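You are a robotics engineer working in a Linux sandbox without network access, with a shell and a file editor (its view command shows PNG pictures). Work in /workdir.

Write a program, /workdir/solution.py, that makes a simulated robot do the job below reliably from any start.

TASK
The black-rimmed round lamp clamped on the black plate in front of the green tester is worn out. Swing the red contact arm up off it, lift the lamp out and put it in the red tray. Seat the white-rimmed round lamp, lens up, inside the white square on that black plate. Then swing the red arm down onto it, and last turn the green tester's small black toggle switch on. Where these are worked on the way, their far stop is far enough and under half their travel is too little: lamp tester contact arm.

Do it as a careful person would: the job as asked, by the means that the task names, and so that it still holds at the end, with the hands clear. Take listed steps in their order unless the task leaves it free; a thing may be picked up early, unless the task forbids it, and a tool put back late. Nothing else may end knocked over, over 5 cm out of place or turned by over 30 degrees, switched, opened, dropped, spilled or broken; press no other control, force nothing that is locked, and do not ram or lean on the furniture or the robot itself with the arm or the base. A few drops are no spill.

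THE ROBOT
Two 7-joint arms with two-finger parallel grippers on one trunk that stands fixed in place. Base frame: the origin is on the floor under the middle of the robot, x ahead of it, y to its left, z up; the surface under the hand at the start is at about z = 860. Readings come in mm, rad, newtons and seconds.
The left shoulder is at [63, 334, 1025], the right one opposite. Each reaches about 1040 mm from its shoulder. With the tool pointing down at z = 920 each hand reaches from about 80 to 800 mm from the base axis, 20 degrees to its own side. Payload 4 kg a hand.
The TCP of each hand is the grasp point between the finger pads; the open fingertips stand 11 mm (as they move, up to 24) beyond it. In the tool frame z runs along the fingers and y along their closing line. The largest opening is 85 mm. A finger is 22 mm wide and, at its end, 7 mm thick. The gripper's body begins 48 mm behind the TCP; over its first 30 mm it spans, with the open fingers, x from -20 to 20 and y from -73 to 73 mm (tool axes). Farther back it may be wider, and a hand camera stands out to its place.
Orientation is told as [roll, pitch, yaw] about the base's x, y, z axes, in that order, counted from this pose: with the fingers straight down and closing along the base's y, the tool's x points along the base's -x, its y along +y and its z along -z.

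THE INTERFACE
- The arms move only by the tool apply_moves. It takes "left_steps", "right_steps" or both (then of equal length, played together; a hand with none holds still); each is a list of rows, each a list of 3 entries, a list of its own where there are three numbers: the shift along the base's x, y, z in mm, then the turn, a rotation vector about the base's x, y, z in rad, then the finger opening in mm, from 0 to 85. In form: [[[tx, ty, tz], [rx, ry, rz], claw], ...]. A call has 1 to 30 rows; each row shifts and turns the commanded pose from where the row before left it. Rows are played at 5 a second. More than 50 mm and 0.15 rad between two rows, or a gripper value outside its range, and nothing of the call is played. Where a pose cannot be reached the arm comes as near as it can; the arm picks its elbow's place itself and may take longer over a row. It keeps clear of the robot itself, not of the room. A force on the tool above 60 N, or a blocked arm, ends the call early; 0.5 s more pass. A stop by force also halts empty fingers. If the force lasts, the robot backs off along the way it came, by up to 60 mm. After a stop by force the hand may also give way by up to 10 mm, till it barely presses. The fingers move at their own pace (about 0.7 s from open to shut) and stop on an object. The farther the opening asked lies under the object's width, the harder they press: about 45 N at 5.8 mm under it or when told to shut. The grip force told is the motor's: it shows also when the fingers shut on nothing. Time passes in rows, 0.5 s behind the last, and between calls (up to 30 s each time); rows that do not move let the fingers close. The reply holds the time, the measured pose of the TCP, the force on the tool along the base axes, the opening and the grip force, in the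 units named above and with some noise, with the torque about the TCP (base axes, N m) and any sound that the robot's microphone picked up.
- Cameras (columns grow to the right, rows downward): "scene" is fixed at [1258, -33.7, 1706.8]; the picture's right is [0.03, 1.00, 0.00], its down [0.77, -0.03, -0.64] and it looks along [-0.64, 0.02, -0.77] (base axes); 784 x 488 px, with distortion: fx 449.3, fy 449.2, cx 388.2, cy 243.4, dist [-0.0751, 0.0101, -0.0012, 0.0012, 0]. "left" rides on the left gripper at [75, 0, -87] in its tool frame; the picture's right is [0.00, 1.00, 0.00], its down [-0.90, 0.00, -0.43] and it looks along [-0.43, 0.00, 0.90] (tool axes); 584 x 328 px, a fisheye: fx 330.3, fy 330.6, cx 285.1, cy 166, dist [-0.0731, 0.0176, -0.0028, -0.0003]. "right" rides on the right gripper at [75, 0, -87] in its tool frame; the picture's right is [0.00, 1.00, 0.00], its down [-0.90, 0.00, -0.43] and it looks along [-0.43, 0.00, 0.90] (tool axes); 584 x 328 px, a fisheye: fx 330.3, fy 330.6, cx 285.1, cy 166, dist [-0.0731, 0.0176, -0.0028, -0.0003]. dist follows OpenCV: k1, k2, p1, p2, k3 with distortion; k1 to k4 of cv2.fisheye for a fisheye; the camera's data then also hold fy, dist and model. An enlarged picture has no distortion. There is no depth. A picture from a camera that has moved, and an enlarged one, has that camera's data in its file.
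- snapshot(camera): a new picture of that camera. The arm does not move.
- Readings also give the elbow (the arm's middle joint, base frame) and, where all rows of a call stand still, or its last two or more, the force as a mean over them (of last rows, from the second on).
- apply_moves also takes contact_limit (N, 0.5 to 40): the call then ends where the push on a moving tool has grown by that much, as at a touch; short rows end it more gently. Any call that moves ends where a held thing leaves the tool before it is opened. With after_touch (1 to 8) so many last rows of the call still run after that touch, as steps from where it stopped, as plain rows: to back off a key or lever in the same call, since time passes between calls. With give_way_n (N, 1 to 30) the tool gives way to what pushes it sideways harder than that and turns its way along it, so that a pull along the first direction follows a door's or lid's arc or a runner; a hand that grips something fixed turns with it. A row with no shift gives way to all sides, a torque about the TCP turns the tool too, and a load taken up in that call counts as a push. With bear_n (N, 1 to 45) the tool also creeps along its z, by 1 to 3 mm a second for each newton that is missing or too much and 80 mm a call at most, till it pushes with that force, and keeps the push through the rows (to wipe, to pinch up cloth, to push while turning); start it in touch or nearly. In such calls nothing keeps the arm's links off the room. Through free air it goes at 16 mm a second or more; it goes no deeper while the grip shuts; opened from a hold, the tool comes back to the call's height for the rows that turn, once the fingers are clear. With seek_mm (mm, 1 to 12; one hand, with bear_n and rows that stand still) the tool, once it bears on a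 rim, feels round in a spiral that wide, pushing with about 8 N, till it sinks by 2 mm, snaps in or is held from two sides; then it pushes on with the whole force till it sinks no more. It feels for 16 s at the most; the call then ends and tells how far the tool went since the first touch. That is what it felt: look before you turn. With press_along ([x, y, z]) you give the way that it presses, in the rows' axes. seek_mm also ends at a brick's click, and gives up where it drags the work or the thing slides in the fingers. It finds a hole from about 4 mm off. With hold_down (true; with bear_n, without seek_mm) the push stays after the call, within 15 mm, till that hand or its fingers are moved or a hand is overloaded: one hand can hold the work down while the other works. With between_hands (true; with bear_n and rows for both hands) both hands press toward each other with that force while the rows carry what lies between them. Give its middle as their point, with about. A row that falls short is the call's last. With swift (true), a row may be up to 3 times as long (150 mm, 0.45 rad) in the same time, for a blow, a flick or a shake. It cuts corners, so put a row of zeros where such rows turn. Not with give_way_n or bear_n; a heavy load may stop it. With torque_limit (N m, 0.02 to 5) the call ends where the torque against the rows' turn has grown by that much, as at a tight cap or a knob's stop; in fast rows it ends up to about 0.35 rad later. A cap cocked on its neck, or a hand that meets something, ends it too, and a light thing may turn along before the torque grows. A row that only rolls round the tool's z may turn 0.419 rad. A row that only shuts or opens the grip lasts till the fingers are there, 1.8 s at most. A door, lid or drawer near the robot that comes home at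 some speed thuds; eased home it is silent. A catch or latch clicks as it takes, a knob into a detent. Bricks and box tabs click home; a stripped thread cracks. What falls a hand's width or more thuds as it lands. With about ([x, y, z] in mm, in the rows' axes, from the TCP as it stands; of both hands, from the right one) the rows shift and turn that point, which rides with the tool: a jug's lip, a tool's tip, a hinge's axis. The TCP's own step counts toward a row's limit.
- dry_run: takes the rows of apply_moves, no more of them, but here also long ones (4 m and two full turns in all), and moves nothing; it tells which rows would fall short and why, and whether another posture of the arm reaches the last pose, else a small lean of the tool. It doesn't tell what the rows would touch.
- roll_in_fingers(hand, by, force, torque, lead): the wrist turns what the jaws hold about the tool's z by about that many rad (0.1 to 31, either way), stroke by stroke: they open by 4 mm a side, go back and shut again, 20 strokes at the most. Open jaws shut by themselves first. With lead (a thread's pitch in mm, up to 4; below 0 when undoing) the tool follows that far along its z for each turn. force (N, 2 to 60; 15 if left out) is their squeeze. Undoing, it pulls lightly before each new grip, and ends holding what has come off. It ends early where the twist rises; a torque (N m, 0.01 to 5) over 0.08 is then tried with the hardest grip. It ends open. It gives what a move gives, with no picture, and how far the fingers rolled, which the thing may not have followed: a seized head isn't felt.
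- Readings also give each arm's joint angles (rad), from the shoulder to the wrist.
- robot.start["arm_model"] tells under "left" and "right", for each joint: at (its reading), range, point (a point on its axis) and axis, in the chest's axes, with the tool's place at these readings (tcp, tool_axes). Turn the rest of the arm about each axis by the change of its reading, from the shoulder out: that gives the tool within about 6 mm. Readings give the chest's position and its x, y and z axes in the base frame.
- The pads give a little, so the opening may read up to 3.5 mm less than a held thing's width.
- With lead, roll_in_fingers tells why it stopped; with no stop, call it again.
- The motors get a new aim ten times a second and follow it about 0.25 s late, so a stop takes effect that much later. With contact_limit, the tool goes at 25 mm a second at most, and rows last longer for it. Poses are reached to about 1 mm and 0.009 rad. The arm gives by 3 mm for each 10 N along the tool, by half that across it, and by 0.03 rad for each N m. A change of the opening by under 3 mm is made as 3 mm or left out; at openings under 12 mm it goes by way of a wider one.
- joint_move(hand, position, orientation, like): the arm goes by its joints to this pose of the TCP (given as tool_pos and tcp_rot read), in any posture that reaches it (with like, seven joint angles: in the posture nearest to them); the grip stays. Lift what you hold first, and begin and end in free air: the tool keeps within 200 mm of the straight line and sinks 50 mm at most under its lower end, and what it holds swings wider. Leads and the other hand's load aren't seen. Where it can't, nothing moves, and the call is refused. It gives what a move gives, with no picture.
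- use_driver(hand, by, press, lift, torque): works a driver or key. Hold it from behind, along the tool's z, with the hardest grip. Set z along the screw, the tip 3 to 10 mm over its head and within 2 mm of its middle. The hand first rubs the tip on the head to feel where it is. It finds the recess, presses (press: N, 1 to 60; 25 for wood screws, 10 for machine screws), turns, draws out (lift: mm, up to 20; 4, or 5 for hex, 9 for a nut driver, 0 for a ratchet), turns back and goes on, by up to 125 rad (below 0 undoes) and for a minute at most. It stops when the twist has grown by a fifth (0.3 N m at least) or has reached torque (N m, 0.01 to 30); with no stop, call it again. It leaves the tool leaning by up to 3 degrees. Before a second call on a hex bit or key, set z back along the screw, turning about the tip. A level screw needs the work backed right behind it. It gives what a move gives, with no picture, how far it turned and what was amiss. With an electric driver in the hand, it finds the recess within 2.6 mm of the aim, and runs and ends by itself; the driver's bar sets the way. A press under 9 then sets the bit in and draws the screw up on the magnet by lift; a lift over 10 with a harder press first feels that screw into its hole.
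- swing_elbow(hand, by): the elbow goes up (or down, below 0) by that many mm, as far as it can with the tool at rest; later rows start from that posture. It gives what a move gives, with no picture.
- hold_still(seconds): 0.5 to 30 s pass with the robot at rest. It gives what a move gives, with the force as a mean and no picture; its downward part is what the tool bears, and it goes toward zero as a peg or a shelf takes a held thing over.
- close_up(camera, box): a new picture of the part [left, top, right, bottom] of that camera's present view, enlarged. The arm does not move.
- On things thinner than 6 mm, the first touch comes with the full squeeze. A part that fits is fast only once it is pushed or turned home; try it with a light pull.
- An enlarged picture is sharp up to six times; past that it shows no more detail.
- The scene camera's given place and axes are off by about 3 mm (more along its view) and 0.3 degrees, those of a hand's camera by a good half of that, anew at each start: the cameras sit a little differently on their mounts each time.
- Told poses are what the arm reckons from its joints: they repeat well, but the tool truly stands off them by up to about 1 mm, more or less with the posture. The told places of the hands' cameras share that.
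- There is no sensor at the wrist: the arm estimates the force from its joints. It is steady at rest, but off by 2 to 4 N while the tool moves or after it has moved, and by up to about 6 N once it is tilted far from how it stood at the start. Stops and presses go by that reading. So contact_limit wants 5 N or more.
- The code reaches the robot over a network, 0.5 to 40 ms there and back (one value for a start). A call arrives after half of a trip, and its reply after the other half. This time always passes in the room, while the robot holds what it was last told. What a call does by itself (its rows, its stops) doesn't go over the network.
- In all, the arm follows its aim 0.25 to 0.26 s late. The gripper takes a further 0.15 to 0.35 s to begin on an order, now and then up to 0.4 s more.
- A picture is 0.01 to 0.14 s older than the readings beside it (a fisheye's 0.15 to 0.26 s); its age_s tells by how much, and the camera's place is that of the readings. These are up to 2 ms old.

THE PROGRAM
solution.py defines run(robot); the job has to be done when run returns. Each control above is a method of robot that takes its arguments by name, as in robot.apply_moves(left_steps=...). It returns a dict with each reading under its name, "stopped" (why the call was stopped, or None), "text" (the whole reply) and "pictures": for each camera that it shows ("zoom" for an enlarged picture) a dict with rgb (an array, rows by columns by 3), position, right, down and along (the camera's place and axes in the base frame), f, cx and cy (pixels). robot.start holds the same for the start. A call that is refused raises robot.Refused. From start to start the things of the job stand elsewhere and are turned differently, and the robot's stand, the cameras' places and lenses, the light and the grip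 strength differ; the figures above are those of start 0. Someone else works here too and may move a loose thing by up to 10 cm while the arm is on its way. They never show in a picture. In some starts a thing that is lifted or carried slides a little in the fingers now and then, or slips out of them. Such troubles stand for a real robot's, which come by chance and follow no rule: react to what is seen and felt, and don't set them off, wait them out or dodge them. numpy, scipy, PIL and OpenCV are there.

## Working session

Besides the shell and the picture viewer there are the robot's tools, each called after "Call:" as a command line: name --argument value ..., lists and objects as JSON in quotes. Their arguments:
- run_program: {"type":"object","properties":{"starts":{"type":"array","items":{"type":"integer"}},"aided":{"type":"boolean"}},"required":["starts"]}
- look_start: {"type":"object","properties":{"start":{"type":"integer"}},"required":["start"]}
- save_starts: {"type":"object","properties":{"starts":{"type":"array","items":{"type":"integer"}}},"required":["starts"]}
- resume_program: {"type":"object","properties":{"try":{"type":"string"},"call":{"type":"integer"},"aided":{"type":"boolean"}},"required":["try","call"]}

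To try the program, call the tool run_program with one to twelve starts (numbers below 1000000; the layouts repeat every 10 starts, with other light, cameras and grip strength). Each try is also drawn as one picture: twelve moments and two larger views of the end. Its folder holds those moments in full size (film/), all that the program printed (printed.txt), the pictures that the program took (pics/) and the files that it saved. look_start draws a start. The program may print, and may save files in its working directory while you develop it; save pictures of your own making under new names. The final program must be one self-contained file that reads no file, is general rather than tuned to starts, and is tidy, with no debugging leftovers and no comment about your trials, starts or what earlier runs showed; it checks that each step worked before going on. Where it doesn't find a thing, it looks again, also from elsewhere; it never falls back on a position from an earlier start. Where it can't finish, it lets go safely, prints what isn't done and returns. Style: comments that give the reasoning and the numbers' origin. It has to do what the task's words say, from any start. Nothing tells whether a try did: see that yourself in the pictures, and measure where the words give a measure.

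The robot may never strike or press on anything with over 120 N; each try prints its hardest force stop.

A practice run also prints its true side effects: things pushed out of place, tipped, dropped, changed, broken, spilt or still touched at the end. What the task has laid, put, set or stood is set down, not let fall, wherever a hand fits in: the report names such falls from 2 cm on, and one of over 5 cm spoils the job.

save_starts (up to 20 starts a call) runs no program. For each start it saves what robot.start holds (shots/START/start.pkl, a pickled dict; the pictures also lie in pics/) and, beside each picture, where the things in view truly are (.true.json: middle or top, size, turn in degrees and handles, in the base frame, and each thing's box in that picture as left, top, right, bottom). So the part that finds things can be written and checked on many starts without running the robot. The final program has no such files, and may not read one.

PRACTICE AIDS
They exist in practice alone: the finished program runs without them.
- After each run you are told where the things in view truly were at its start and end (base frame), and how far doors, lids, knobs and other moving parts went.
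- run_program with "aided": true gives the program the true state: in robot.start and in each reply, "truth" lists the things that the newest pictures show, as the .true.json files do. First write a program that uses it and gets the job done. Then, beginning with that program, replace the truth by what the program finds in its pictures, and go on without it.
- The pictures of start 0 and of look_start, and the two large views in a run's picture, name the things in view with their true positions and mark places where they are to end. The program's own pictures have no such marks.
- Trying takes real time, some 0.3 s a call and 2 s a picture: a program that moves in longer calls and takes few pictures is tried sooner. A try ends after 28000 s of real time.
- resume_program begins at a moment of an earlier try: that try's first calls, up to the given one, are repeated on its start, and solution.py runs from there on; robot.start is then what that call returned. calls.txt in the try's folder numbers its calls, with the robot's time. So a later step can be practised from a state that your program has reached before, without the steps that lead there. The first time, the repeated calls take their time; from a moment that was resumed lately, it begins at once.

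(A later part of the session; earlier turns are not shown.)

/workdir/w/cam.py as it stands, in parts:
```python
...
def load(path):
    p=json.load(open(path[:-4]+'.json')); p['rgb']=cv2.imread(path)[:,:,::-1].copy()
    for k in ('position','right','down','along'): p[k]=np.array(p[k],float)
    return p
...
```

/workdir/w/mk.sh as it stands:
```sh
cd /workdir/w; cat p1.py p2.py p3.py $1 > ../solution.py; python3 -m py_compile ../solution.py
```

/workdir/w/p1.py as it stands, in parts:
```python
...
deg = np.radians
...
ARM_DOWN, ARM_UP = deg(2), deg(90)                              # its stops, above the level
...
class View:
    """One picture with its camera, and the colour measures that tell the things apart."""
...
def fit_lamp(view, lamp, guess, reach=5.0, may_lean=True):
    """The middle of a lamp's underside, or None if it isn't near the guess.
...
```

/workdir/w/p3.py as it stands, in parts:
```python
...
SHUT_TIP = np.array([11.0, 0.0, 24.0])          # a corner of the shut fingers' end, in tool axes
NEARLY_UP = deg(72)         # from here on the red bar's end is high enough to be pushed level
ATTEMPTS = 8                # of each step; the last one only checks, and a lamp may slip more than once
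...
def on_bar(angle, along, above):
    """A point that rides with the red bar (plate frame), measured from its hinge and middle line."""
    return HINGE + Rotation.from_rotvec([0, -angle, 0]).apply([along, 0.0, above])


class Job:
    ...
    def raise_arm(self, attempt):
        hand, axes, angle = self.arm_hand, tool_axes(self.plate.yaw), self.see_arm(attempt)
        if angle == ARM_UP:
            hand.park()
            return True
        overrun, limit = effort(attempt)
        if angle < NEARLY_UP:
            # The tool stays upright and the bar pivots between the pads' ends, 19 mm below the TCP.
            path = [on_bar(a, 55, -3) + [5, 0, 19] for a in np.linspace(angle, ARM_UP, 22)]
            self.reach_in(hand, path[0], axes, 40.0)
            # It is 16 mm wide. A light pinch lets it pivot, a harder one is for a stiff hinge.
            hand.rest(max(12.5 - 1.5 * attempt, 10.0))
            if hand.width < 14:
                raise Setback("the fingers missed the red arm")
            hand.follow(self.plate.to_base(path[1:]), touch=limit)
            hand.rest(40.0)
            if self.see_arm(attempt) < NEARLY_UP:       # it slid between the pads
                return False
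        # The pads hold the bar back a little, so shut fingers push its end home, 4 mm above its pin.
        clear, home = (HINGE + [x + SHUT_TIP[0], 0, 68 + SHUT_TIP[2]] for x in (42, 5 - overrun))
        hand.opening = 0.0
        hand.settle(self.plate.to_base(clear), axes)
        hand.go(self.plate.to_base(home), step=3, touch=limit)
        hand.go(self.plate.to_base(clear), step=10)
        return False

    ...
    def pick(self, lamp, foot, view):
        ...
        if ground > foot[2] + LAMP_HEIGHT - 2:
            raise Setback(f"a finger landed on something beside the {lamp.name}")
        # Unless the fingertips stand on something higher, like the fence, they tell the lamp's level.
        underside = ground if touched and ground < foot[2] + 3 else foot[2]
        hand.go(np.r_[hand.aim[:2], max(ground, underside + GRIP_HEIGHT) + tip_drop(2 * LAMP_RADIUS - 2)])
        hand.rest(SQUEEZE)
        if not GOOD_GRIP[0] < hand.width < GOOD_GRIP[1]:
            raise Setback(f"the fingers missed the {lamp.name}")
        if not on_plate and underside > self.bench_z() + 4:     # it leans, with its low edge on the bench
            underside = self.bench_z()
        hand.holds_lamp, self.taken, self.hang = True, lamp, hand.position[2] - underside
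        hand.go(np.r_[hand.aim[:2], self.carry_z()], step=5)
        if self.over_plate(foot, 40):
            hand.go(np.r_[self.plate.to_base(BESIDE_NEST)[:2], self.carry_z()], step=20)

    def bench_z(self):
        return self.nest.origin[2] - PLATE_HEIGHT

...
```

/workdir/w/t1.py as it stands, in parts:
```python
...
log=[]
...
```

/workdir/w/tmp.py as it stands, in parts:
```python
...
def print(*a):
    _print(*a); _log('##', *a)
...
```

Call:
run_program --starts '[41,42,43,44,46,48]'

```text
start 41: the program ran to its end; ended at 226 s after 154 calls; force stops 0; side effects: none; picture: runs/018_start41/film.png
truly, at the start (base frame, mm): lamp tester contact arm middle [536.0, -125.0, 911.0], turned to 88.0 degrees (shut 0.0, open 88.0); puck lamp middle [590.0, -125.0, 883.0], turned 180.0 degrees; reject tray middle [924.0, 39.0, 875.0], turned 169.0 degrees; puck lamp middle [672.0, 28.0, 865.0], turned 137.0 degrees; lamp tester nest top [590.0, -125.0, 878.0], turned 180.0 degrees; lamp tester switch middle [640.0, -200.0, 923.0], turned to -25.0 degrees (shut -25.0, open 25.0); pass tray middle [420.0, 4.0, 875.0], turned 180.0 degrees; lamp tester dial middle [494.0, -204.0, 920.0], turned to 0.0 degrees (shut 0.0, open 180.0)
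truly, at the end (base frame, mm): lamp tester contact arm middle [536.0, -125.0, 911.0], turned to 88.0 degrees (shut 0.0, open 88.0); puck lamp middle [920.0, 39.0, 869.0], turned -109.0 degrees; reject tray middle [924.0, 39.0, 875.0], turned 169.0 degrees; puck lamp middle [590.0, -124.0, 883.0], turned 80.0 degrees; lamp tester nest top [590.0, -125.0, 878.0], turned 180.0 degrees; lamp tester switch middle [640.0, -200.0, 937.0], turned to 25.0 degrees (shut -25.0, open 25.0); lamp tester dial middle [494.0, -204.0, 920.0], turned to 0.0 degrees (shut 0.0, open 180.0); pass tray middle [420.0, 4.0, 875.0], turned 180.0 degrees; fuse test key middle [830.0, -175.0, 927.0], slid to -0.0 (shut 0.0, open 5.0)
truly, parts that move: lamp tester contact arm turns from 0 (shut) to 88 (open) degrees: 88 at the start, -0 to 88 on the way, 88 at the end; lamp tester switch turns from -25 (shut) to 25 (open) degrees: -25 at the start, -25 to 25 on the way, 25 at the end; lamp tester dial turns from 0 (shut) to 180 (open) degrees: 0 at the start, 0 to 0 on the way, 0 at the end; fuse test key slides from 0 (shut) to 5 (open) mm: -0 at the start, -0 to -0 on the way, -0 at the end; hot air dial turns from 0 (shut) to 140 (open) degrees: 0 at the start, 0 to 0 on the way, 0 at the end
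Trying again: the lamp slipped out of the fingers.
The job is done.

start 42: the program ran to its end; ended at 243 s after 159 calls; force stops 0; side effects: puck lamp was let fall 4 cm into its place; picture: runs/018_start42/film.png
truly, at the start (base frame, mm): lamp tester contact arm middle [486.0, -75.0, 911.0], turned to 88.0 degrees (shut 0.0, open 88.0); puck lamp middle [540.0, -75.0, 883.0], turned 180.0 degrees; reject tray middle [810.0, 258.0, 875.0], turned -177.0 degrees; puck lamp middle [602.0, 53.0, 865.0], turned 167.0 degrees; lamp tester nest top [540.0, -75.0, 878.0], turned 180.0 degrees; lamp tester switch middle [590.0, -150.0, 923.0], turned to -25.0 degrees (shut -25.0, open 25.0); lamp tester dial middle [444.0, -154.0, 920.0], turned to 0.0 degrees (shut 0.0, open 180.0); pass tray middle [370.0, 218.0, 875.0], turned 180.0 degrees
truly, at the end (base frame, mm): lamp tester contact arm middle [486.0, -75.0, 911.0], turned to 88.0 degrees (shut 0.0, open 88.0); puck lamp middle [811.0, 264.0, 869.0], turned 162.0 degrees; reject tray middle [810.0, 258.0, 875.0], turned -177.0 degrees; puck lamp middle [540.0, -75.0, 883.0], turned 105.0 degrees; lamp tester nest top [540.0, -75.0, 878.0], turned 180.0 degrees; lamp tester switch middle [590.0, -150.0, 937.0], turned to 25.0 degrees (shut -25.0, open 25.0); lamp tester dial middle [444.0, -154.0, 920.0], turned to 0.0 degrees (shut 0.0, open 180.0); pass tray middle [370.0, 218.0, 875.0], turned 180.0 degrees; fuse test key middle [780.0, -125.0, 927.0], slid to -0.0 (shut 0.0, open 5.0); fuse middle [770.0, 150.0, 862.0], turned 172.0 degrees
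truly, parts that move: lamp tester contact arm turns from 0 (shut) to 88 (open) degrees: 88 at the start, -0 to 88 on the way, 88 at the end; lamp tester switch turns from -25 (shut) to 25 (open) degrees: -25 at the start, -25 to 25 on the way, 25 at the end; lamp tester dial turns from 0 (shut) to 180 (open) degrees: 0 at the start, 0 to 0 on the way, 0 at the end; fuse test key slides from 0 (shut) to 5 (open) mm: -0 at the start, -0 to -0 on the way, -0 at the end; hinge drawer slides from 0 (shut) to 357 (open) mm: 0 at the start, 0 to 0 on the way, 0 at the end
Trying again: the lamp slipped out of the fingers.
Trying again: the lamp slipped out of the fingers.
Trying again: the lamp slipped out of the fingers.
The job is done.

start 43: the program ran to its end; ended at 200 s after 127 calls; force stops 0; side effects: none; picture: runs/018_start43/film.png
truly, at the start (base frame, mm): lamp tester contact arm middle [486.0, -75.0, 911.0], turned to 88.0 degrees (shut 0.0, open 88.0); puck lamp middle [540.0, -75.0, 883.0], turned -180.0 degrees; reject tray middle [743.0, 196.0, 875.0], turned -147.0 degrees; puck lamp middle [582.0, 153.0, 865.0], turned -5.0 degrees; lamp tester nest top [540.0, -75.0, 878.0], turned -180.0 degrees; lamp tester switch middle [590.0, -150.0, 923.0], turned to -25.0 degrees (shut -25.0, open 25.0); pass tray middle [370.0, 142.0, 875.0], turned -180.0 degrees; lamp tester dial middle [444.0, -154.0, 920.0], turned to 0.0 degrees (shut 0.0, open 180.0); fuse middle [770.0, 74.0, 862.0], turned 172.0 degrees
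truly, at the end (base frame, mm): lamp tester contact arm middle [486.0, -75.0, 911.0], turned to 88.0 degrees (shut 0.0, open 88.0); puck lamp middle [743.0, 197.0, 869.0], turned -121.0 degrees; reject tray middle [743.0, 196.0, 875.0], turned -147.0 degrees; puck lamp middle [540.0, -75.0, 883.0], turned -77.0 degrees; lamp tester nest top [540.0, -75.0, 878.0], turned -180.0 degrees; lamp tester switch middle [590.0, -150.0, 937.0], turned to 25.0 degrees (shut -25.0, open 25.0); lamp tester dial middle [444.0, -154.0, 920.0], turned to 0.0 degrees (shut 0.0, open 180.0); pass tray middle [370.0, 142.0, 875.0], turned -180.0 degrees; fuse test key middle [780.0, -125.0, 927.0], slid to -0.0 (shut 0.0, open 5.0)
truly, parts that move: lamp tester contact arm turns from 0 (shut) to 88 (open) degrees: 88 at the start, -0 to 88 on the way, 88 at the end; lamp tester switch turns from -25 (shut) to 25 (open) degrees: -25 at the start, -25 to 25 on the way, 25 at the end; lamp tester dial turns from 0 (shut) to 180 (open) degrees: 0 at the start, 0 to 0 on the way, 0 at the end; fuse test key slides from 0 (shut) to 5 (open) mm: -0 at the start, -0 to -0 on the way, -0 at the end
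The job is done.

start 44: the program ran to its end; ended at 195 s after 125 calls; force stops 0; side effects: none; picture: runs/018_start44/film.png
truly, at the start (base frame, mm): lamp tester contact arm middle [486.0, -175.0, 911.0], turned to 88.0 degrees (shut 0.0, open 88.0); puck lamp middle [540.0, -175.0, 883.0], turned -180.0 degrees; reject tray middle [795.0, 109.0, 875.0], turned -22.0 degrees; puck lamp middle [594.0, -58.0, 865.0], turned -133.0 degrees; lamp tester nest top [540.0, -175.0, 878.0], turned -180.0 degrees; lamp tester switch middle [590.0, -250.0, 923.0], turned to -25.0 degrees (shut -25.0, open 25.0); pass tray middle [370.0, 72.0, 875.0], turned -180.0 degrees; lamp tester dial middle [444.0, -254.0, 920.0], turned to 0.0 degrees (shut 0.0, open 180.0)
truly, at the end (base frame, mm): lamp tester contact arm middle [486.0, -175.0, 911.0], turned to 88.0 degrees (shut 0.0, open 88.0); puck lamp middle [796.0, 109.0, 869.0], turned -48.0 degrees; reject tray middle [795.0, 109.0, 875.0], turned -22.0 degrees; puck lamp middle [540.0, -175.0, 883.0], turned 172.0 degrees; lamp tester nest top [540.0, -175.0, 878.0], turned -180.0 degrees; lamp tester switch middle [590.0, -250.0, 937.0], turned to 25.0 degrees (shut -25.0, open 25.0); lamp tester dial middle [444.0, -254.0, 920.0], turned to 0.0 degrees (shut 0.0, open 180.0); pass tray middle [370.0, 72.0, 875.0], turned -180.0 degrees; fuse test key middle [780.0, -225.0, 927.0], slid to -0.0 (shut 0.0, open 5.0)
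truly, parts that move: lamp tester contact arm turns from 0 (shut) to 88 (open) degrees: 88 at the start, -0 to 88 on the way, 88 at the end; lamp tester switch turns from -25 (shut) to 25 (open) degrees: -25 at the start, -25 to 25 on the way, 25 at the end; lamp tester dial turns from 0 (shut) to 180 (open) degrees: 0 at the start, 0 to 0 on the way, 0 at the end; fuse test key slides from 0 (shut) to 5 (open) mm: -0 at the start, -0 to -0 on the way, -0 at the end; hinge drawer slides from 0 (shut) to 357 (open) mm: 0 at the start, 0 to 0 on the way, 0 at the end
The job is done.

start 46: the program ran to its end; ended at 207 s after 134 calls; force stops 0; side effects: none; picture: runs/018_start46/film.png
truly, at the start (base frame, mm): lamp tester contact arm middle [486.0, -125.0, 911.0], turned to 88.0 degrees (shut 0.0, open 88.0); puck lamp middle [540.0, -125.0, 883.0], turned -180.0 degrees; reject tray middle [847.0, 144.0, 875.0], turned 23.0 degrees; puck lamp middle [587.0, 74.0, 865.0], turned 170.0 degrees; lamp tester nest top [540.0, -125.0, 878.0], turned -180.0 degrees; lamp tester switch middle [590.0, -200.0, 923.0], turned to -25.0 degrees (shut -25.0, open 25.0); lamp tester dial middle [444.0, -204.0, 920.0], turned to 0.0 degrees (shut 0.0, open 180.0); pass tray middle [370.0, 101.0, 875.0], turned -180.0 degrees; fuse middle [770.0, 33.0, 862.0], turned 172.0 degrees; fuse test key middle [780.0, -175.0, 927.0], slid to -0.0 (shut 0.0, open 5.0)
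truly, at the end (base frame, mm): lamp tester contact arm middle [486.0, -125.0, 911.0], turned to 88.0 degrees (shut 0.0, open 88.0); puck lamp middle [847.0, 145.0, 869.0], turned -129.0 degrees; reject tray middle [847.0, 144.0, 875.0], turned 23.0 degrees; puck lamp middle [539.0, -125.0, 883.0], turned 105.0 degrees; lamp tester nest top [540.0, -125.0, 878.0], turned -180.0 degrees; lamp tester switch middle [590.0, -200.0, 937.0], turned to 25.0 degrees (shut -25.0, open 25.0); lamp tester dial middle [444.0, -204.0, 920.0], turned to 0.0 degrees (shut 0.0, open 180.0); pass tray middle [370.0, 101.0, 875.0], turned -180.0 degrees; fuse test key middle [780.0, -175.0, 927.0], slid to -0.0 (shut 0.0, open 5.0)
truly, parts that move: lamp tester contact arm turns from 0 (shut) to 88 (open) degrees: 88 at the start, -0 to 88 on the way, 88 at the end; lamp tester switch turns from -25 (shut) to 25 (open) degrees: -25 at the start, -25 to 25 on the way, 25 at the end; lamp tester dial turns from 0 (shut) to 180 (open) degrees: 0 at the start, 0 to 0 on the way, 0 at the end; fuse test key slides from 0 (shut) to 5 (open) mm: -0 at the start, -0 to -0 on the way, -0 at the end; hot air dial turns from 0 (shut) to 140 (open) degrees: 0 at the start, 0 to 0 on the way, 0 at the end
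The job is done.

start 48: the program ran to its end; ended at 192 s after 121 calls; force stops 0; side effects: none; picture: runs/018_start48/film.png
truly, at the start (base frame, mm): lamp tester contact arm middle [486.0, -75.0, 911.0], turned to 88.0 degrees (shut 0.0, open 88.0); puck lamp middle [540.0, -75.0, 883.0], turned 180.0 degrees; reject tray middle [829.0, 130.0, 875.0], turned 112.0 degrees; puck lamp middle [595.0, 60.0, 865.0], turned 146.0 degrees; lamp tester nest top [540.0, -75.0, 878.0], turned 180.0 degrees; lamp tester switch middle [590.0, -150.0, 923.0], turned to -25.0 degrees (shut -25.0, open 25.0); pass tray middle [370.0, 64.0, 875.0], turned 180.0 degrees; lamp tester dial middle [444.0, -154.0, 920.0], turned to 0.0 degrees (shut 0.0, open 180.0); fuse middle [770.0, -4.0, 862.0], turned 172.0 degrees; fuse test key middle [780.0, -125.0, 927.0], slid to -0.0 (shut 0.0, open 5.0)
truly, at the end (base frame, mm): lamp tester contact arm middle [486.0, -75.0, 911.0], turned to 88.0 degrees (shut 0.0, open 88.0); puck lamp middle [829.0, 130.0, 869.0], turned -95.0 degrees; reject tray middle [829.0, 130.0, 875.0], turned 112.0 degrees; puck lamp middle [539.0, -75.0, 883.0], turned 83.0 degrees; lamp tester nest top [540.0, -75.0, 878.0], turned 180.0 degrees; lamp tester switch middle [590.0, -150.0, 937.0], turned to 25.0 degrees (shut -25.0, open 25.0); lamp tester dial middle [444.0, -154.0, 920.0], turned to 0.0 degrees (shut 0.0, open 180.0); pass tray middle [370.0, 64.0, 875.0], turned 180.0 degrees; fuse test key middle [780.0, -125.0, 927.0], slid to -0.0 (shut 0.0, open 5.0)
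truly, parts that move: lamp tester contact arm turns from 0 (shut) to 88 (open) degrees: 88 at the start, -0 to 88 on the way, 88 at the end; lamp tester switch turns from -25 (shut) to 25 (open) degrees: -25 at the start, -25 to 25 on the way, 25 at the end; lamp tester dial turns from 0 (shut) to 180 (open) degrees: 0 at the start, 0 to 0 on the way, 0 at the end; fuse test key slides from 0 (shut) to 5 (open) mm: -0 at the start, -0 to -0 on the way, -0 at the end; hot air dial turns from 0 (shut) to 140 (open) degrees: 0 at the start, 0 to 0 on the way, 0 at the end
The job is done.
```

```bash
cd /workdir; python3 w/sum.py 018 | cut -c1-330; grep -h -m1 -E "raise_arm>rest r" runs/018*/log.txt | sed -E 's/.* w //'; grep -h -E "raise_arm>go r.*(STOP|F \[ ?[0-9]{2})" runs/018*/log.txt | cut -c1-110
```

```text
41 ang:2,1,79,91,91,2 swing:10 grip:62.9/23,62.4/23,62.4/24 tray:904.9 F1 w59.6 ##:the lamp slipped out of the fingers. seat:905.3! F2 w62.4 down:3! sw:2c,1
42 ang:2,1,74,90,90,2 swing:13 grip:62.7/38,64.2/38,61.9/38,62.3/38 ##:the lamp slipped out of the fingers.,the lamp slipped out of the fingers.,the lamp slipped out of the fingers. seat:905.3! F3 w62.3 down:3! sw:5c,2
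43 ang:2,4,74,90,90,3 swing:12 grip:63.2/36,61.9/37 tray:891.1! F3 w62.8 seat:905.0! F3 w61.9 down:1! sw:2c,1
44 ang:2,1,79,89,90,2 swing:11 grip:62.8/38,63.2/38 tray:891.3! F2 w62.8 seat:905.5! F3 w63.2 down:4! sw:2c,2
46 ang:2,2,72,72,81,91,90,2 swing:13,15 grip:63.2/25,61.9/25 tray:891.7! F2 w63.2 seat:905.5! F3 w61.9 down:2! sw:5c,2
48 ang:2,3,74,90,90,2 swing:13 grip:62.6/41,63.4/40 tray:890.9! F1 w62.6 seat:905.1! F2 w62.6 down:2! sw:3c,2
16.0 19.4   
16.0 18.5   
16.0 18.8   
16.0 19.4   
16.0 20.1   
15.8 19.7   
24 carry_out>raise_arm>go r [ 518.3 -125.  1003.8] [-0.6  1.9] F [ 3.5  3.3 -1.2] w 0.0 14.2 STOP row 17 (righ
22 carry_out>raise_arm>go r [ 468.7  -75.1 1003.5] [-0.6  1.8] F [3.6 3.  0.1] w 0.0 27.7 STOP row 17 (right h
24 carry_out>raise_arm>go r [ 468.5  -73.1 1004.2] [-0.6  2. ] F [ 2.3  1.  -2.5] w 0.0 26.7 STOP row 17 (righ
22 carry_out>raise_arm>go r [ 468.4 -174.9 1002.4] [-0.7  1. ] F [2.7 0.6 1. ] w 0.0 28.0 STOP row 17 (right h
35 carry_out>raise_arm>go r [ 468.2 -123.9 1003.7] [-0.7  2.5] F [ 4.2 -0.4 -0.4] w 0.0 15.0 STOP row 19 (righ
22 carry_out>raise_arm>go r [ 468.4  -75.6 1004.8] [-0.5  1.9] F [ 2.9  2.2 -1.6] w 0.0 30.8 STOP row 17 (righ
```

```bash
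cd /workdir; grep -vE "camera_error|look_at>(settle|rise)|let_go|snapshot" runs/018_start42/log.txt | sed -n '/discard_worn>pick>go/,/seat_new/p' | sed 's/carry_out>//; s/discard_worn>//' | cut -c1-175
```

```text
36 pick>go l [ 540.5    7.1 1029.4] [-89.9  40.2] F [ 0.   2.9 -0.5] w 85.1 0.1   
37 pick>settle>go l [540.9 -73.1 934.5] [-90.1  40.2] F [-1.5  1.6  1.4] w 85.1 0.2   
38 pick>settle>rest l [541.  -73.3 934.4] [-90.   40.2] F [-2.   1.8  1.5] w 85.1 0.1   
    fit_lamp [540.1 -76.4 878.6]
    refind_plate [540.  -76.2 878.2   0.1]
40 pick>settle>go l [540.9 -72.9 913.5] [-89.9  40.2] F [-0.7  3.   2.4] w 77.1 0.1   
41 pick>settle>rest l [540.5 -72.7 913.4] [-90.   40.2] F [-0.3  2.8  2. ] w 77.1 0.1   
42 pick>go l [540.8 -72.6 901.8] [-90.   40.2] F [-0.1  2.6  2.4] w 77.5 0.7 STOP row 18 (left hand): the force on the tool changed by as much as   
43 pick>go l [540.6 -72.4 903.7] [-90.   40.2] F [-0.4  2.3  0.6] w 77.1 0.1   
44 pick>rest l [540.4 -72.6 905.1] [-90.   40.2] F [-0.6  3.1  5.2] w 62.7 37.9   
45 pick>go l [540.2 -72.2 929.8] [-90.   40.2] F [-1.2  1.6 -0.5] w 62.7 37.7   
46 pick>go l [540.3  54.3 929.5] [-90.   40.2] F [-0.3  2.6  1.7] w 61.9 38.2   
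47 put_in_tray>settle>go l [586.8  96.1 929.5] [-84.7  40.2] F [-0.4  2.2  2.2] w 50.5 0.1 STOP row 4 (left hand): the held thing left the tool; the commanded p  
48 put_in_tray>settle>go hold_still {'seconds': 0.5}
## Trying again: the lamp slipped out of the fingers.
    fit_lamp [560.7  65.8 872.4]
55 pick>go l [ 535.   151.1 1030.5] [-73.2  40.2] F [-0.8  1.1 -0.1] w 85.1 0.1   
56 pick>settle>go l [559.2  68.8 928.3] [-73.3  40.1] F [-0.1  1.8  0.5] w 85.1 0.0   
57 pick>settle>rest l [559.1  68.8 928.6] [-73.2  40.1] F [-0.5  2.3  0. ] w 85.1 0.0   
    fit_lamp [560.6  64.7 866.4]
59 pick>settle>go l [559.1  68.1 902.2] [-73.2  40.2] F [-1.9  0.7  2.6] w 77.1 0.0   
60 pick>settle>rest l [558.9  68.2 902.3] [-73.2  40.1] F [-2.   0.7  2.6] w 77.1 0.0   
61 pick>go l [559.2  67.5 888.4] [-73.2  40.3] F [0.7 2.8 3.9] w 77.1 0.0 STOP row 20 (left hand): the force on the tool changed by as much as   
62 pick>go l [559.2  68.1 890.6] [-73.1  39.9] F [2.2 3.1 1.1] w 77.1 0.1   
63 pick>rest l [560.1  68.5 892.1] [-73.1  39.9] F [2.5 2.4 4.2] w 64.2 37.6   
64 pick>go l [559.5  67.6 934.9] [-73.2  39.9] F [-0.4  3.1  0.2] w 64.2 37.6   
65 put_in_tray>settle>go l [590.6  96.3 934.9] [-71.8  39.9] F [-1.4  1.3  1.9] w 50.5 0.1 STOP row 3 (left hand): the held thing left the tool; the commanded p  
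66 put_in_tray>settle>go hold_still {'seconds': 0.5}
## Trying again: the lamp slipped out of the fingers.
    fit_lamp [577.9  54.4 872. ]
    fit_lamp [577.1  54.5 873.6]
    fit_tray [789.  233.  863.9  93. ]
76 pick>go l [ 499.7   97.  1030.3] [-28.3  40.1] F [-0.5  2.  -0.1] w 85.1 0.1   
77 pick>settle>go l [574.7  56.1 929.4] [-28.3  40. ] F [-0.9  0.6  1.4] w 85.1 0.0   
78 pick>settle>rest l [574.6  56.1 929.5] [-28.3  40. ] F [-0.4  1.5  0.5] w 85.1 0.0   
    fit_lamp [577.1  54.8 871.6]
80 pick>settle>go l [574.2  56.3 907.1] [-28.8  40. ] F [0.3 1.1 0.3] w 77.1 0.0   
81 pick>settle>rest l [574.1  56.4 907. ] [-28.8  40. ] F [0.3 1.1 0.4] w 77.1 0.1   
82 pick>go l [574.5  57.4 884. ] [-28.8  40. ] F [-0.9  1.3  1.5] w 77.1 0.2   
83 pick>go l [574.3  57.1 895.9] [-28.8  40. ] F [ 0.4 -0.3  1.7] w 77.1 0.1   
84 pick>rest l [574.1  56.6 895.5] [-28.4  40. ] F [0.6 0.9 1.9] w 61.9 37.7   
85 pick>go l [573.9  56.4 938.4] [-28.5  40. ] F [ 1.8  1.3 -1. ] w 61.9 37.6   
86 put_in_tray>settle>go l [800.5 283.6 937.8] [-60.7  40. ] F [-0.1  1.7  0.8] w 50.5 0.0 STOP row 17 (left hand): the held thing left the tool; the commanded   
87 put_in_tray>settle>go hold_still {'seconds': 0.5}
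## Trying again: the lamp slipped out of the fingers.
    fit_lamp [811.2 264.3 866.8]
    fit_tray [811.  258.  860.6   3.3]
94 seat_new>locate>search>park l [ 463.1  303.7 1150.1] [-4.1  0.3] F [ 1.3 -1.9  0.1] w 85.1 0.0   [0.035, 0.215, -0.035, 1.281, 0.007, 1.641, 0.003]
```

```bash
cd /workdir; python3 - <<'P'
def rep(p,*pairs):
    s=open(p).read()
    for a,b in pairs:
        assert s.count(a)==1,(p,a); s=s.replace(a,b)
    open(p,'w').write(s)
rep('w/p3.py',
("NEARLY_UP = deg(72) ","NEARLY_UP = deg(70) "),
("""            path = [on_bar(a, 55, -3) + [5, 0, 19] for a in np.linspace(angle, ARM_UP, 22)]
""","""            # Their friction holds it back by some 15 degrees; half of that is aimed past the stop.
            path = [on_bar(a, 55, -3) + [5, 0, 19] for a in np.linspace(angle, ARM_UP + deg(7), 24)]
"""),
("        # The pads hold the bar back a little, so shut fingers push its end home, 4 mm above its pin.\n",
 "        # Shut fingers push the bar's end the rest of the way, 4 mm above its contact pin.\n"),
("""        if not on_plate and underside > self.bench_z() + 4:     # it leans, with its low edge on the bench
            underside = self.bench_z()
""","""        if not on_plate and underside > self.bench_z() + 4:
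            # It lies on something and may lean. 6 mm more let its low edge pass the tray's rim.
            underside = max(self.bench_z(), underside - 6)
"""))
P
sh w/mk.sh dbg.py
```

```text
(no output)
```

Call:
run_program --starts '[45,47,49,50,56]'

```text
start 45: the program ran to its end; ended at 226 s after 155 calls; force stops 0; side effects: none; picture: runs/019_start45/film.png
truly, at the start (base frame, mm): lamp tester contact arm middle [486.0, -125.0, 911.0], turned to 88.0 degrees (shut 0.0, open 88.0); puck lamp middle [540.0, -125.0, 883.0], turned 180.0 degrees; reject tray middle [810.0, 194.0, 875.0], turned -177.0 degrees; puck lamp middle [592.0, 103.0, 865.0], turned -63.0 degrees; lamp tester nest top [540.0, -125.0, 878.0], turned 180.0 degrees; lamp tester switch middle [590.0, -200.0, 923.0], turned to -25.0 degrees (shut -25.0, open 25.0); lamp tester dial middle [444.0, -204.0, 920.0], turned to 0.0 degrees (shut 0.0, open 180.0); pass tray middle [370.0, 154.0, 875.0], turned 180.0 degrees
truly, at the end (base frame, mm): lamp tester contact arm middle [486.0, -125.0, 911.0], turned to 88.0 degrees (shut 0.0, open 88.0); puck lamp middle [811.0, 194.0, 869.0], turned -150.0 degrees; reject tray middle [810.0, 194.0, 875.0], turned -177.0 degrees; puck lamp middle [540.0, -126.0, 883.0], turned -139.0 degrees; lamp tester nest top [540.0, -125.0, 878.0], turned 180.0 degrees; lamp tester switch middle [590.0, -200.0, 937.0], turned to 25.0 degrees (shut -25.0, open 25.0); lamp tester dial middle [444.0, -204.0, 920.0], turned to 0.0 degrees (shut 0.0, open 180.0); pass tray middle [370.0, 154.0, 875.0], turned 180.0 degrees; fuse test key middle [780.0, -175.0, 927.0], slid to -0.0 (shut 0.0, open 5.0)
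truly, parts that move: lamp tester contact arm turns from 0 (shut) to 88 (open) degrees: 88 at the start, -0 to 88 on the way, 88 at the end; lamp tester switch turns from -25 (shut) to 25 (open) degrees: -25 at the start, -25 to 25 on the way, 25 at the end; lamp tester dial turns from 0 (shut) to 180 (open) degrees: 0 at the start, 0 to 0 on the way, 0 at the end; fuse test key slides from 0 (shut) to 5 (open) mm: -0 at the start, -0 to -0 on the way, -0 at the end
Trying again: the white-rimmed lamp has been moved.
Trying again: the lamp slipped out of the fingers.
The job is done.

start 47: the program ran to its end; ended at 212 s after 143 calls; force stops 0; side effects: none; picture: runs/019_start47/film.png
truly, at the start (base frame, mm): lamp tester contact arm middle [486.0, -125.0, 911.0], turned to 88.0 degrees (shut 0.0, open 88.0); puck lamp middle [540.0, -125.0, 883.0], turned 180.0 degrees; reject tray middle [755.0, 39.0, 875.0], turned 14.0 degrees; puck lamp middle [609.0, 145.0, 865.0], turned -97.0 degrees; lamp tester nest top [540.0, -125.0, 878.0], turned 180.0 degrees; lamp tester switch middle [590.0, -200.0, 923.0], turned to -25.0 degrees (shut -25.0, open 25.0); lamp tester dial middle [444.0, -204.0, 920.0], turned to 0.0 degrees (shut 0.0, open 180.0); pass tray middle [370.0, 8.0, 875.0], turned 180.0 degrees
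truly, at the end (base frame, mm): lamp tester contact arm middle [486.0, -125.0, 911.0], turned to 88.0 degrees (shut 0.0, open 88.0); puck lamp middle [756.0, 39.0, 869.0], turned -144.0 degrees; reject tray middle [755.0, 39.0, 875.0], turned 14.0 degrees; puck lamp middle [542.0, -125.0, 883.0], turned -165.0 degrees; lamp tester nest top [540.0, -125.0, 878.0], turned 180.0 degrees; lamp tester switch middle [590.0, -200.0, 937.0], turned to 25.0 degrees (shut -25.0, open 25.0); lamp tester dial middle [444.0, -204.0, 920.0], turned to 0.0 degrees (shut 0.0, open 180.0); fuse test key middle [780.0, -175.0, 927.0], slid to -0.0 (shut 0.0, open 5.0); pass tray middle [370.0, 8.0, 875.0], turned 180.0 degrees
truly, parts that move: lamp tester contact arm turns from 0 (shut) to 88 (open) degrees: 88 at the start, -0 to 88 on the way, 88 at the end; lamp tester switch turns from -25 (shut) to 25 (open) degrees: -25 at the start, -25 to 25 on the way, 25 at the end; lamp tester dial turns from 0 (shut) to 180 (open) degrees: 0 at the start, 0 to 0 on the way, 0 at the end; fuse test key slides from 0 (shut) to 5 (open) mm: -0 at the start, -0 to -0 on the way, -0 at the end; hot air dial turns from 0 (shut) to 140 (open) degrees: 0 at the start, 0 to 0 on the way, 0 at the end
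Trying again: the lamp slipped out of the fingers.
The job is done.

start 49: the program ran to its end; ended at 200 s after 136 calls; force stops 0; side effects: none; picture: runs/019_start49/film.png
truly, at the start (base frame, mm): lamp tester contact arm middle [536.0, -125.0, 911.0], turned to 88.0 degrees (shut 0.0, open 88.0); puck lamp middle [590.0, -125.0, 883.0], turned 180.0 degrees; reject tray middle [908.0, 52.0, 875.0], turned 75.0 degrees; puck lamp middle [612.0, 72.0, 865.0], turned -8.0 degrees; lamp tester nest top [590.0, -125.0, 878.0], turned 180.0 degrees; lamp tester switch middle [640.0, -200.0, 923.0], turned to -25.0 degrees (shut -25.0, open 25.0); lamp tester dial middle [494.0, -204.0, 920.0], turned to 0.0 degrees (shut 0.0, open 180.0); pass tray middle [420.0, 8.0, 875.0], turned 180.0 degrees
truly, at the end (base frame, mm): lamp tester contact arm middle [536.0, -125.0, 911.0], turned to 88.0 degrees (shut 0.0, open 88.0); puck lamp middle [909.0, 51.0, 869.0], turned -108.0 degrees; reject tray middle [908.0, 52.0, 875.0], turned 75.0 degrees; puck lamp middle [590.0, -126.0, 883.0], turned -76.0 degrees; lamp tester nest top [590.0, -125.0, 878.0], turned 180.0 degrees; lamp tester switch middle [640.0, -200.0, 937.0], turned to 25.0 degrees (shut -25.0, open 25.0); lamp tester dial middle [494.0, -204.0, 920.0], turned to 0.0 degrees (shut 0.0, open 180.0); pass tray middle [420.0, 8.0, 875.0], turned 180.0 degrees; fuse test key middle [830.0, -175.0, 927.0], slid to -0.0 (shut 0.0, open 5.0)
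truly, parts that move: lamp tester contact arm turns from 0 (shut) to 88 (open) degrees: 88 at the start, -0 to 88 on the way, 88 at the end; lamp tester switch turns from -25 (shut) to 25 (open) degrees: -25 at the start, -25 to 25 on the way, 25 at the end; lamp tester dial turns from 0 (shut) to 180 (open) degrees: 0 at the start, 0 to 0 on the way, 0 at the end; fuse test key slides from 0 (shut) to 5 (open) mm: -0 at the start, -0 to -0 on the way, -0 at the end; hot air dial turns from 0 (shut) to 140 (open) degrees: 0 at the start, 0 to 0 on the way, 0 at the end
Trying again: the white-rimmed lamp has been moved.
The job is done.

start 50: the program ran to its end; ended at 194 s after 130 calls; force stops 0; side effects: none; picture: runs/019_start50/film.png
truly, at the start (base frame, mm): lamp tester contact arm middle [536.0, -175.0, 911.0], turned to 88.0 degrees (shut 0.0, open 88.0); puck lamp middle [590.0, -175.0, 883.0], turned 180.0 degrees; reject tray middle [931.0, 94.0, 875.0], turned -20.0 degrees; puck lamp middle [616.0, 64.0, 865.0], turned 3.0 degrees; lamp tester nest top [590.0, -175.0, 878.0], turned 180.0 degrees; lamp tester switch middle [640.0, -250.0, 923.0], turned to -25.0 degrees (shut -25.0, open 25.0); pass tray middle [420.0, 53.0, 875.0], turned 180.0 degrees; lamp tester dial middle [494.0, -254.0, 920.0], turned to 0.0 degrees (shut 0.0, open 180.0)
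truly, at the end (base frame, mm): lamp tester contact arm middle [536.0, -175.0, 911.0], turned to 88.0 degrees (shut 0.0, open 88.0); puck lamp middle [937.0, 91.0, 869.0], turned -105.0 degrees; reject tray middle [931.0, 94.0, 875.0], turned -20.0 degrees; puck lamp middle [591.0, -175.0, 883.0], turned -62.0 degrees; lamp tester nest top [590.0, -175.0, 878.0], turned 180.0 degrees; lamp tester switch middle [640.0, -250.0, 937.0], turned to 25.0 degrees (shut -25.0, open 25.0); lamp tester dial middle [494.0, -254.0, 920.0], turned to 0.0 degrees (shut 0.0, open 180.0); pass tray middle [420.0, 53.0, 875.0], turned 180.0 degrees; fuse test key middle [830.0, -225.0, 927.0], slid to -0.0 (shut 0.0, open 5.0)
truly, parts that move: lamp tester contact arm turns from 0 (shut) to 88 (open) degrees: 88 at the start, -0 to 88 on the way, 88 at the end; lamp tester switch turns from -25 (shut) to 25 (open) degrees: -25 at the start, -25 to 25 on the way, 25 at the end; lamp tester dial turns from 0 (shut) to 180 (open) degrees: 0 at the start, 0 to 0 on the way, 0 at the end; fuse test key slides from 0 (shut) to 5 (open) mm: -0 at the start, -0 to -0 on the way, -0 at the end; hot air dial turns from 0 (shut) to 140 (open) degrees: 0 at the start, 0 to 0 on the way, 0 at the end
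The job is done.

start 56: the program ran to its end; ended at 245 s after 160 calls; force stops 0; side effects: none; picture: runs/019_start56/film.png
truly, at the start (base frame, mm): lamp tester contact arm middle [486.0, -125.0, 911.0], turned to 88.0 degrees (shut 0.0, open 88.0); puck lamp middle [540.0, -125.0, 883.0], turned 180.0 degrees; reject tray middle [847.0, 144.0, 875.0], turned 23.0 degrees; puck lamp middle [587.0, 74.0, 865.0], turned 170.0 degrees; lamp tester nest top [540.0, -125.0, 878.0], turned 180.0 degrees; lamp tester switch middle [590.0, -200.0, 923.0], turned to -25.0 degrees (shut -25.0, open 25.0); lamp tester dial middle [444.0, -204.0, 920.0], turned to 0.0 degrees (shut 0.0, open 180.0); pass tray middle [370.0, 101.0, 875.0], turned 180.0 degrees
truly, at the end (base frame, mm): lamp tester contact arm middle [486.0, -125.0, 911.0], turned to 88.0 degrees (shut 0.0, open 88.0); puck lamp middle [848.0, 143.0, 869.0], turned -129.0 degrees; reject tray middle [847.0, 144.0, 875.0], turned 23.0 degrees; puck lamp middle [540.0, -125.0, 883.0], turned 51.0 degrees; lamp tester nest top [540.0, -125.0, 878.0], turned 180.0 degrees; lamp tester switch middle [590.0, -200.0, 937.0], turned to 25.0 degrees (shut -25.0, open 25.0); lamp tester dial middle [444.0, -204.0, 920.0], turned to 0.0 degrees (shut 0.0, open 180.0); pass tray middle [370.0, 101.0, 875.0], turned 180.0 degrees; fuse test key middle [780.0, -175.0, 927.0], slid to -0.0 (shut 0.0, open 5.0)
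truly, parts that move: lamp tester contact arm turns from 0 (shut) to 88 (open) degrees: 88 at the start, -0 to 88 on the way, 88 at the end; lamp tester switch turns from -25 (shut) to 25 (open) degrees: -25 at the start, -25 to 25 on the way, 25 at the end; lamp tester dial turns from 0 (shut) to 180 (open) degrees: 0 at the start, 0 to 0 on the way, 0 at the end; fuse test key slides from 0 (shut) to 5 (open) mm: -0 at the start, -0 to -0 on the way, -0 at the end; hot air dial turns from 0 (shut) to 140 (open) degrees: 0 at the start, 0 to 0 on the way, 0 at the end
Trying again: the lamp slipped out of the fingers.
Trying again: the white-rimmed lamp is not level in the fingers.
The job is done.
```

```bash
cd /workdir; python3 w/sum.py 019 | cut -c1-330; grep -h -E "raise_arm r" runs/019*/log.txt | cut -c1-130
```

```text
45 ang:2,2,90,90,90,4 swing:20 grip:62.8/23,61.5/24,62.5/24 tray:891.5! F2 w62.8 none:n ##:the white-rimmed lamp has been moved.,the lamp slipped out of the fingers. seat:905.7! F2 w62.5 down:3! sw:6c,2
47 ang:2,2,86,90,90,2 swing:9 grip:62.9/41,62.9/41,61.9/41 ##:the lamp slipped out of the fingers. tray:893.2! F2 w61.2 seat:907.8! F3 w60.0 down:1! sw:7c,2
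49 ang:2,3,84,91,90,3 swing:8 grip:62.7/39,62.0/39 tray:891.5! F1 w62.7 none:n ##:the white-rimmed lamp has been moved. seat:907.6! F1 w60.4 down:1! sw:5c,2
50 ang:2,3,81,90,90,3 swing:12 grip:62.8/34,64.0/35 tray:905.1 F1 w59.1 seat:905.4! F1 w64.0 down:2! sw:3c,2
56 ang:2,2,87,90,91,2 swing:7 grip:62.9/23,61.9/24,61.9/24,62.4/24 tray:890.7! F3 w62.9 ##:the lamp slipped out of the fingers.,the white-rimmed lamp is not level in the f none:n seat:905.2! F3 w62.4 down:5! sw:1c,4
14 carry_out>raise_arm r [ 462.9 -125.5  984.7] [-0.5  1.7] F [20.  -0.1 -3.6] w 16.0 20.0   
14 carry_out>raise_arm r [ 457.5 -125.9  988.5] [-0.1  1.4] F [ 7.9 -1.3  3.4] w 16.0 20.8   
14 carry_out>raise_arm r [ 509.  -125.2  990. ] [-0.1  1.4] F [7.7 0.6 0.3] w 15.8 19.6   
16 carry_out>raise_arm r [ 509.6 -175.1  988.9] [0.1 1.3] F [11.1  2.1  4.8] w 16.0 17.4   
14 carry_out>raise_arm r [ 457.1 -125.1  989.7] [0. 1.] F [ 7.  -1.1  1.4] w 16.1 19.2   
```

```bash
cd /workdir; grep -vE "camera_error|look_at>(settle|rise)|snapshot|>rest .* w (85|77)" runs/019_start56/log.txt | sed -n '/seat_new>pick>go/,/lower_arm/p' | sed 's/carry_out>//; s/seat_new>//' | cut -c1-135 | head -48; ls runs/019_start56/pics | grep left.png | tr '\n' ' '; grep -h -B3 "held thing left" runs/019_start4[57]/log.txt runs/018_start41/log.txt | cut -c1-130
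```

```text
67 pick>go l [ 501.4  117.5 1029.1] [-26.4  40.2] F [ 0.1 -1.   1.2] w 85.2 0.2   
68 pick>settle>go l [586.1  74.4 918.5] [-26.5  40.1] F [ 1.7 -1.6  0.7] w 85.2 0.0   
70 pick>settle>go l [584.2  76.1 919.4] [-26.   40.2] F [ 2.1 -0.7  0.2] w 85.2 0.0   
    fit_lamp [587.8  73.5 859.5]
73 pick>settle>go l [583.9  75.5 895.2] [-25.9  40.1] F [ 0.7 -1.9 -0.6] w 77.3 0.1   
75 pick>go l [584.5  75.3 877. ] [-25.9  40.4] F [-0.3 -2.1  1. ] w 77.5 0.2 STOP row 22 (left hand): the force on the tool changed by 
76 pick>go l [583.9  75.7 883.5] [-25.9  39.8] F [-0.3 -1.8 -0.5] w 77.3 0.0   
77 pick>rest l [583.9  75.7 883.6] [-25.9  39.9] F [-0.6 -1.8 -0.3] w 61.9 24.0   
78 pick>go l [584.6  75.1 905.4] [-26.   39.9] F [-0.6 -2.7 -0.1] w 50.4 0.1 STOP row 5 (left hand): the held thing left the tool; the 
79 pick>go hold_still {'seconds': 0.5}
## Trying again: the lamp slipped out of the fingers.
80 let_go>rest l [584.6  75.2 905.3] [-26.   39.9] F [-0.2 -2.8 -0.1] w 62.4 0.0   
81 let_go>go l [584.8  75.2 920.9] [-26.   39.9] F [ 0.8 -2.6  0.7] w 62.4 0.1   
82 let_go>rise>go l [ 501.5  115.5 1030.1] [-25.9  40. ] F [ 2.  -0.8  0.7] w 62.4 0.1   
    fit_lamp [590.2  73.  864.6]
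86 pick>go l [ 503.9  115.4 1030.6] [-25.9  40.1] F [ 0.7 -3.4  0.8] w 85.2 0.1   
87 pick>settle>go l [586.9  74.8 920.3] [-25.9  39.9] F [ 0.3 -1.8 -1.8] w 85.2 0.0   
    fit_lamp [590.4  72.8 859.6]
90 pick>settle>go l [587.1  74.3 895.4] [-25.9  40. ] F [ 0.7 -1.3  0.1] w 77.3 0.1   
92 pick>go l [587.3  74.8 877.3] [-25.9  40.2] F [ 0.6 -2.   0.9] w 77.5 0.6 STOP row 23 (left hand): the force on the tool changed by 
93 pick>go l [587.1  74.8 883.5] [-25.9  40.2] F [ 2.1 -1.8  0.4] w 77.3 0.0   
94 pick>rest l [587.1  74.5 883.8] [-25.9  39.9] F [ 2.5 -1.8  2.5] w 61.9 24.3   
95 pick>go l [586.6  74.6 927.5] [-25.9  39.9] F [-0.2 -0.4 -0.7] w 61.9 23.9   
96 seat>settle>go l [539.8   3.5 927.7] [-89.6  39.9] F [ 2.4 -1.2  0.8] w 61.9 23.9   
97 seat>settle>rest l [539.7   3.6 927.7] [-89.6  39.9] F [ 2.2 -1.   0.8] w 61.9 23.8   
    fit_lamp None
## Trying again: the white-rimmed lamp is not level in the fingers.
99 let_go>go l [539.1   3.3 884. ] [-89.6  39.9] F [ 2.4 -0.6  2.4] w 61.9 24.0 STOP row 24 (left hand): the force on the tool changed 
100 let_go>rest l [539.1   3.4 884. ] [-89.5  39.9] F [ 2.5 -0.6  1.6] w 73.9 0.1   
101 let_go>go l [539.5   3.6 898.7] [-89.6  39.9] F [ 1.3 -1.2  1.3] w 73.9 0.1   
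102 let_go>rise>go l [ 539.3  113.3 1030.6] [-89.6  39.9] F [ 1.2 -2.4  2. ] w 73.9 0.0   
    fit_lamp [539.7   0.6 864. ]
106 pick>go l [ 461.1   56.3 1030.2] [-34.7  39.9] F [ 2.2 -2.7 -0.1] w 84.7 0.1   
107 pick>settle>go l [537.1   3.  919.4] [-34.7  39.7] F [ 2.3 -0.7  1.2] w 84.7 0.1   
108 pick>settle>rest l [537.1   2.9 919.9] [-34.8  39.8] F [ 2.3 -1.2  1.5] w 84.7 0.1   
    fit_lamp [540.    0.4 859.1]
110 pick>settle>go l [537.2   2.3 894.1] [-34.8  39.8] F [ 2.7 -1.8  0.5] w 76.8 0.0   
111 pick>settle>rest l [537.5   2.6 894.6] [-34.7  39.8] F [ 2.7 -1.8  0.3] w 76.8 0.1   
112 pick>go l [537.5   2.7 877.5] [-34.8  40. ] F [ 2.4 -1.1  2.2] w 76.8 0.5 STOP row 22 (left hand): the force on the tool changed by
113 pick>go l [538.    2.2 884.1] [-34.8  40. ] F [ 2.2 -2.2  1.5] w 76.8 0.0   
114 pick>rest l [537.9   2.3 884.1] [-34.3  40. ] F [ 2.6 -2.4  1.9] w 62.4 23.9   
115 pick>go l [538.1   3.2 927.8] [-34.2  40. ] F [ 2.9 -3.6  0. ] w 62.4 24.0   
116 seat>settle>go l [540.3   4.2 928.2] [-89.5  39.9] F [ 2.3 -1.3  1.4] w 62.4 23.9   
117 seat>settle>rest l [540.1   4.  927.8] [-89.5  40. ] F [ 2.4 -1.1  1.1] w 62.4 23.5   
    fit_lamp [540.3   0.8 902.5]
119 seat>go l [ 539.7 -122.9  927.1] [-89.5  40. ] F [ 1.  -2.3  0.9] w 62.4 24.2   
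120 seat>settle>go l [ 540.5 -123.5  915.4] [-89.5  40. ] F [ 1.7 -2.6  1.3] w 62.4 23.8   
121 seat>settle>rest l [ 540.4 -123.5  915.6] [-89.5  40. ] F [ 1.7 -2.7  1.3] w 62.4 23.4   
000_left.png 001_left.png 043_left.png 047_left.png 060_left.png 074_left.png 080_left.png 087_left.png 102_left.png 107_left.png 118_left.png 126_left.png 131_left.png 141_left.png 154_left.png 178_left.png 188_left.png 88 carry_out>seat_new>pick>go l [589.1 174.9 877.9] [-16.6  40.2] F [-2.  -1.6  4. ] w 77.5 0.9   
89 carry_out>seat_new>pick>go l [589.  175.4 885.6] [-16.6  40. ] F [-0.5 -2.1 -2.8] w 76.8 0.1   
90 carry_out>seat_new>pick>rest l [588.9 175.1 885.6] [-16.6  40. ] F [-0.3 -2.  -3. ] w 61.5 23.8   
91 carry_out>seat_new>pick>go l [588.6 174.8 910.8] [-16.7  40.1] F [-1.4 -1.  -3.4] w 50.0 0.0 STOP row 6 (left hand): the held t
--
43 carry_out>discard_worn>pick>go l [ 540.8 -121.7  903.3] [-89.6  39.9] F [-1.5  0.   0. ] w 77.1 0.1   
44 carry_out>discard_worn>pick>rest l [ 540.5 -121.4  904.7] [-89.4  39.9] F [-1.1  0.8  2.4] w 62.9 40.7   
45 carry_out>discard_worn>pick>go l [ 540.5 -121.5  928.9] [-89.6  39.9] F [-0.1  1.  -0.2] w 62.9 0.0   
46 carry_out>discard_worn>pick>go l [ 540.9 -111.4  929.3] [-89.5  39.9] F [0.6 2.9 0.2] w 50.4 0.0 STOP row 1 (left hand): the he
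--
89 carry_out>seat_new>seat>settle>rest l [590.3   4.  926.6] [-89.7  39.9] F [ 0.6 -0.8  0.2] w 60.3 20.9   
90 carry_out>seat_new>seat>view snapshot {'camera': 'left'}
    fit_lamp [590.5   0.3 895.8]
91 carry_out>seat_new>seat>go l [ 589.9 -121.5  927.1] [-89.9  39.6] F [-1.2 -0.4 -1.1] w 50.4 0.1 STOP row 7 (left hand): the hel
```

```bash
cd /workdir/w; cat > t16.py <<'P'
from t1 import *
from cam import load
import cv2
ims=[]
for n in ('118','141'):
    f=f'/workdir/runs/019_start56/pics/{n}_left.png'; v=S.View(load(f)); im=cv2.imread(f)
    g=np.array([539.7,0.2,902.5]); r=S.fit_lamp(v,S.NEW,g,8,False); print(r,log,np.median(v.pale)); log.clear()
    ims.append(np.hstack([im[120:,150:430],cv2.cvtColor(np.clip(v.white,0,255).astype(np.uint8),cv2.COLOR_GRAY2BGR)[120:,150:430]]))
cv2.imwrite('a.png',cv2.resize(np.vstack(ims),None,fx=1.6,fy=1.6))
P
python3 t16.py; grep -m3 camera_error ../runs/019_start56/log.txt
```

```text
None [0.43] 106.0
[539.2  -3.  898.9] [0.53] 112.0
    camera_error (array([ 2.8, -2. , -9.6]), np.float64(0.5099210837324349))
    camera_error (array([-2.5,  2.3,  2.6]), np.float64(0.8117692880198571))
    camera_error (array([-0.1, -0.2, -0.1]), np.float64(0.5611558541779059))
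```

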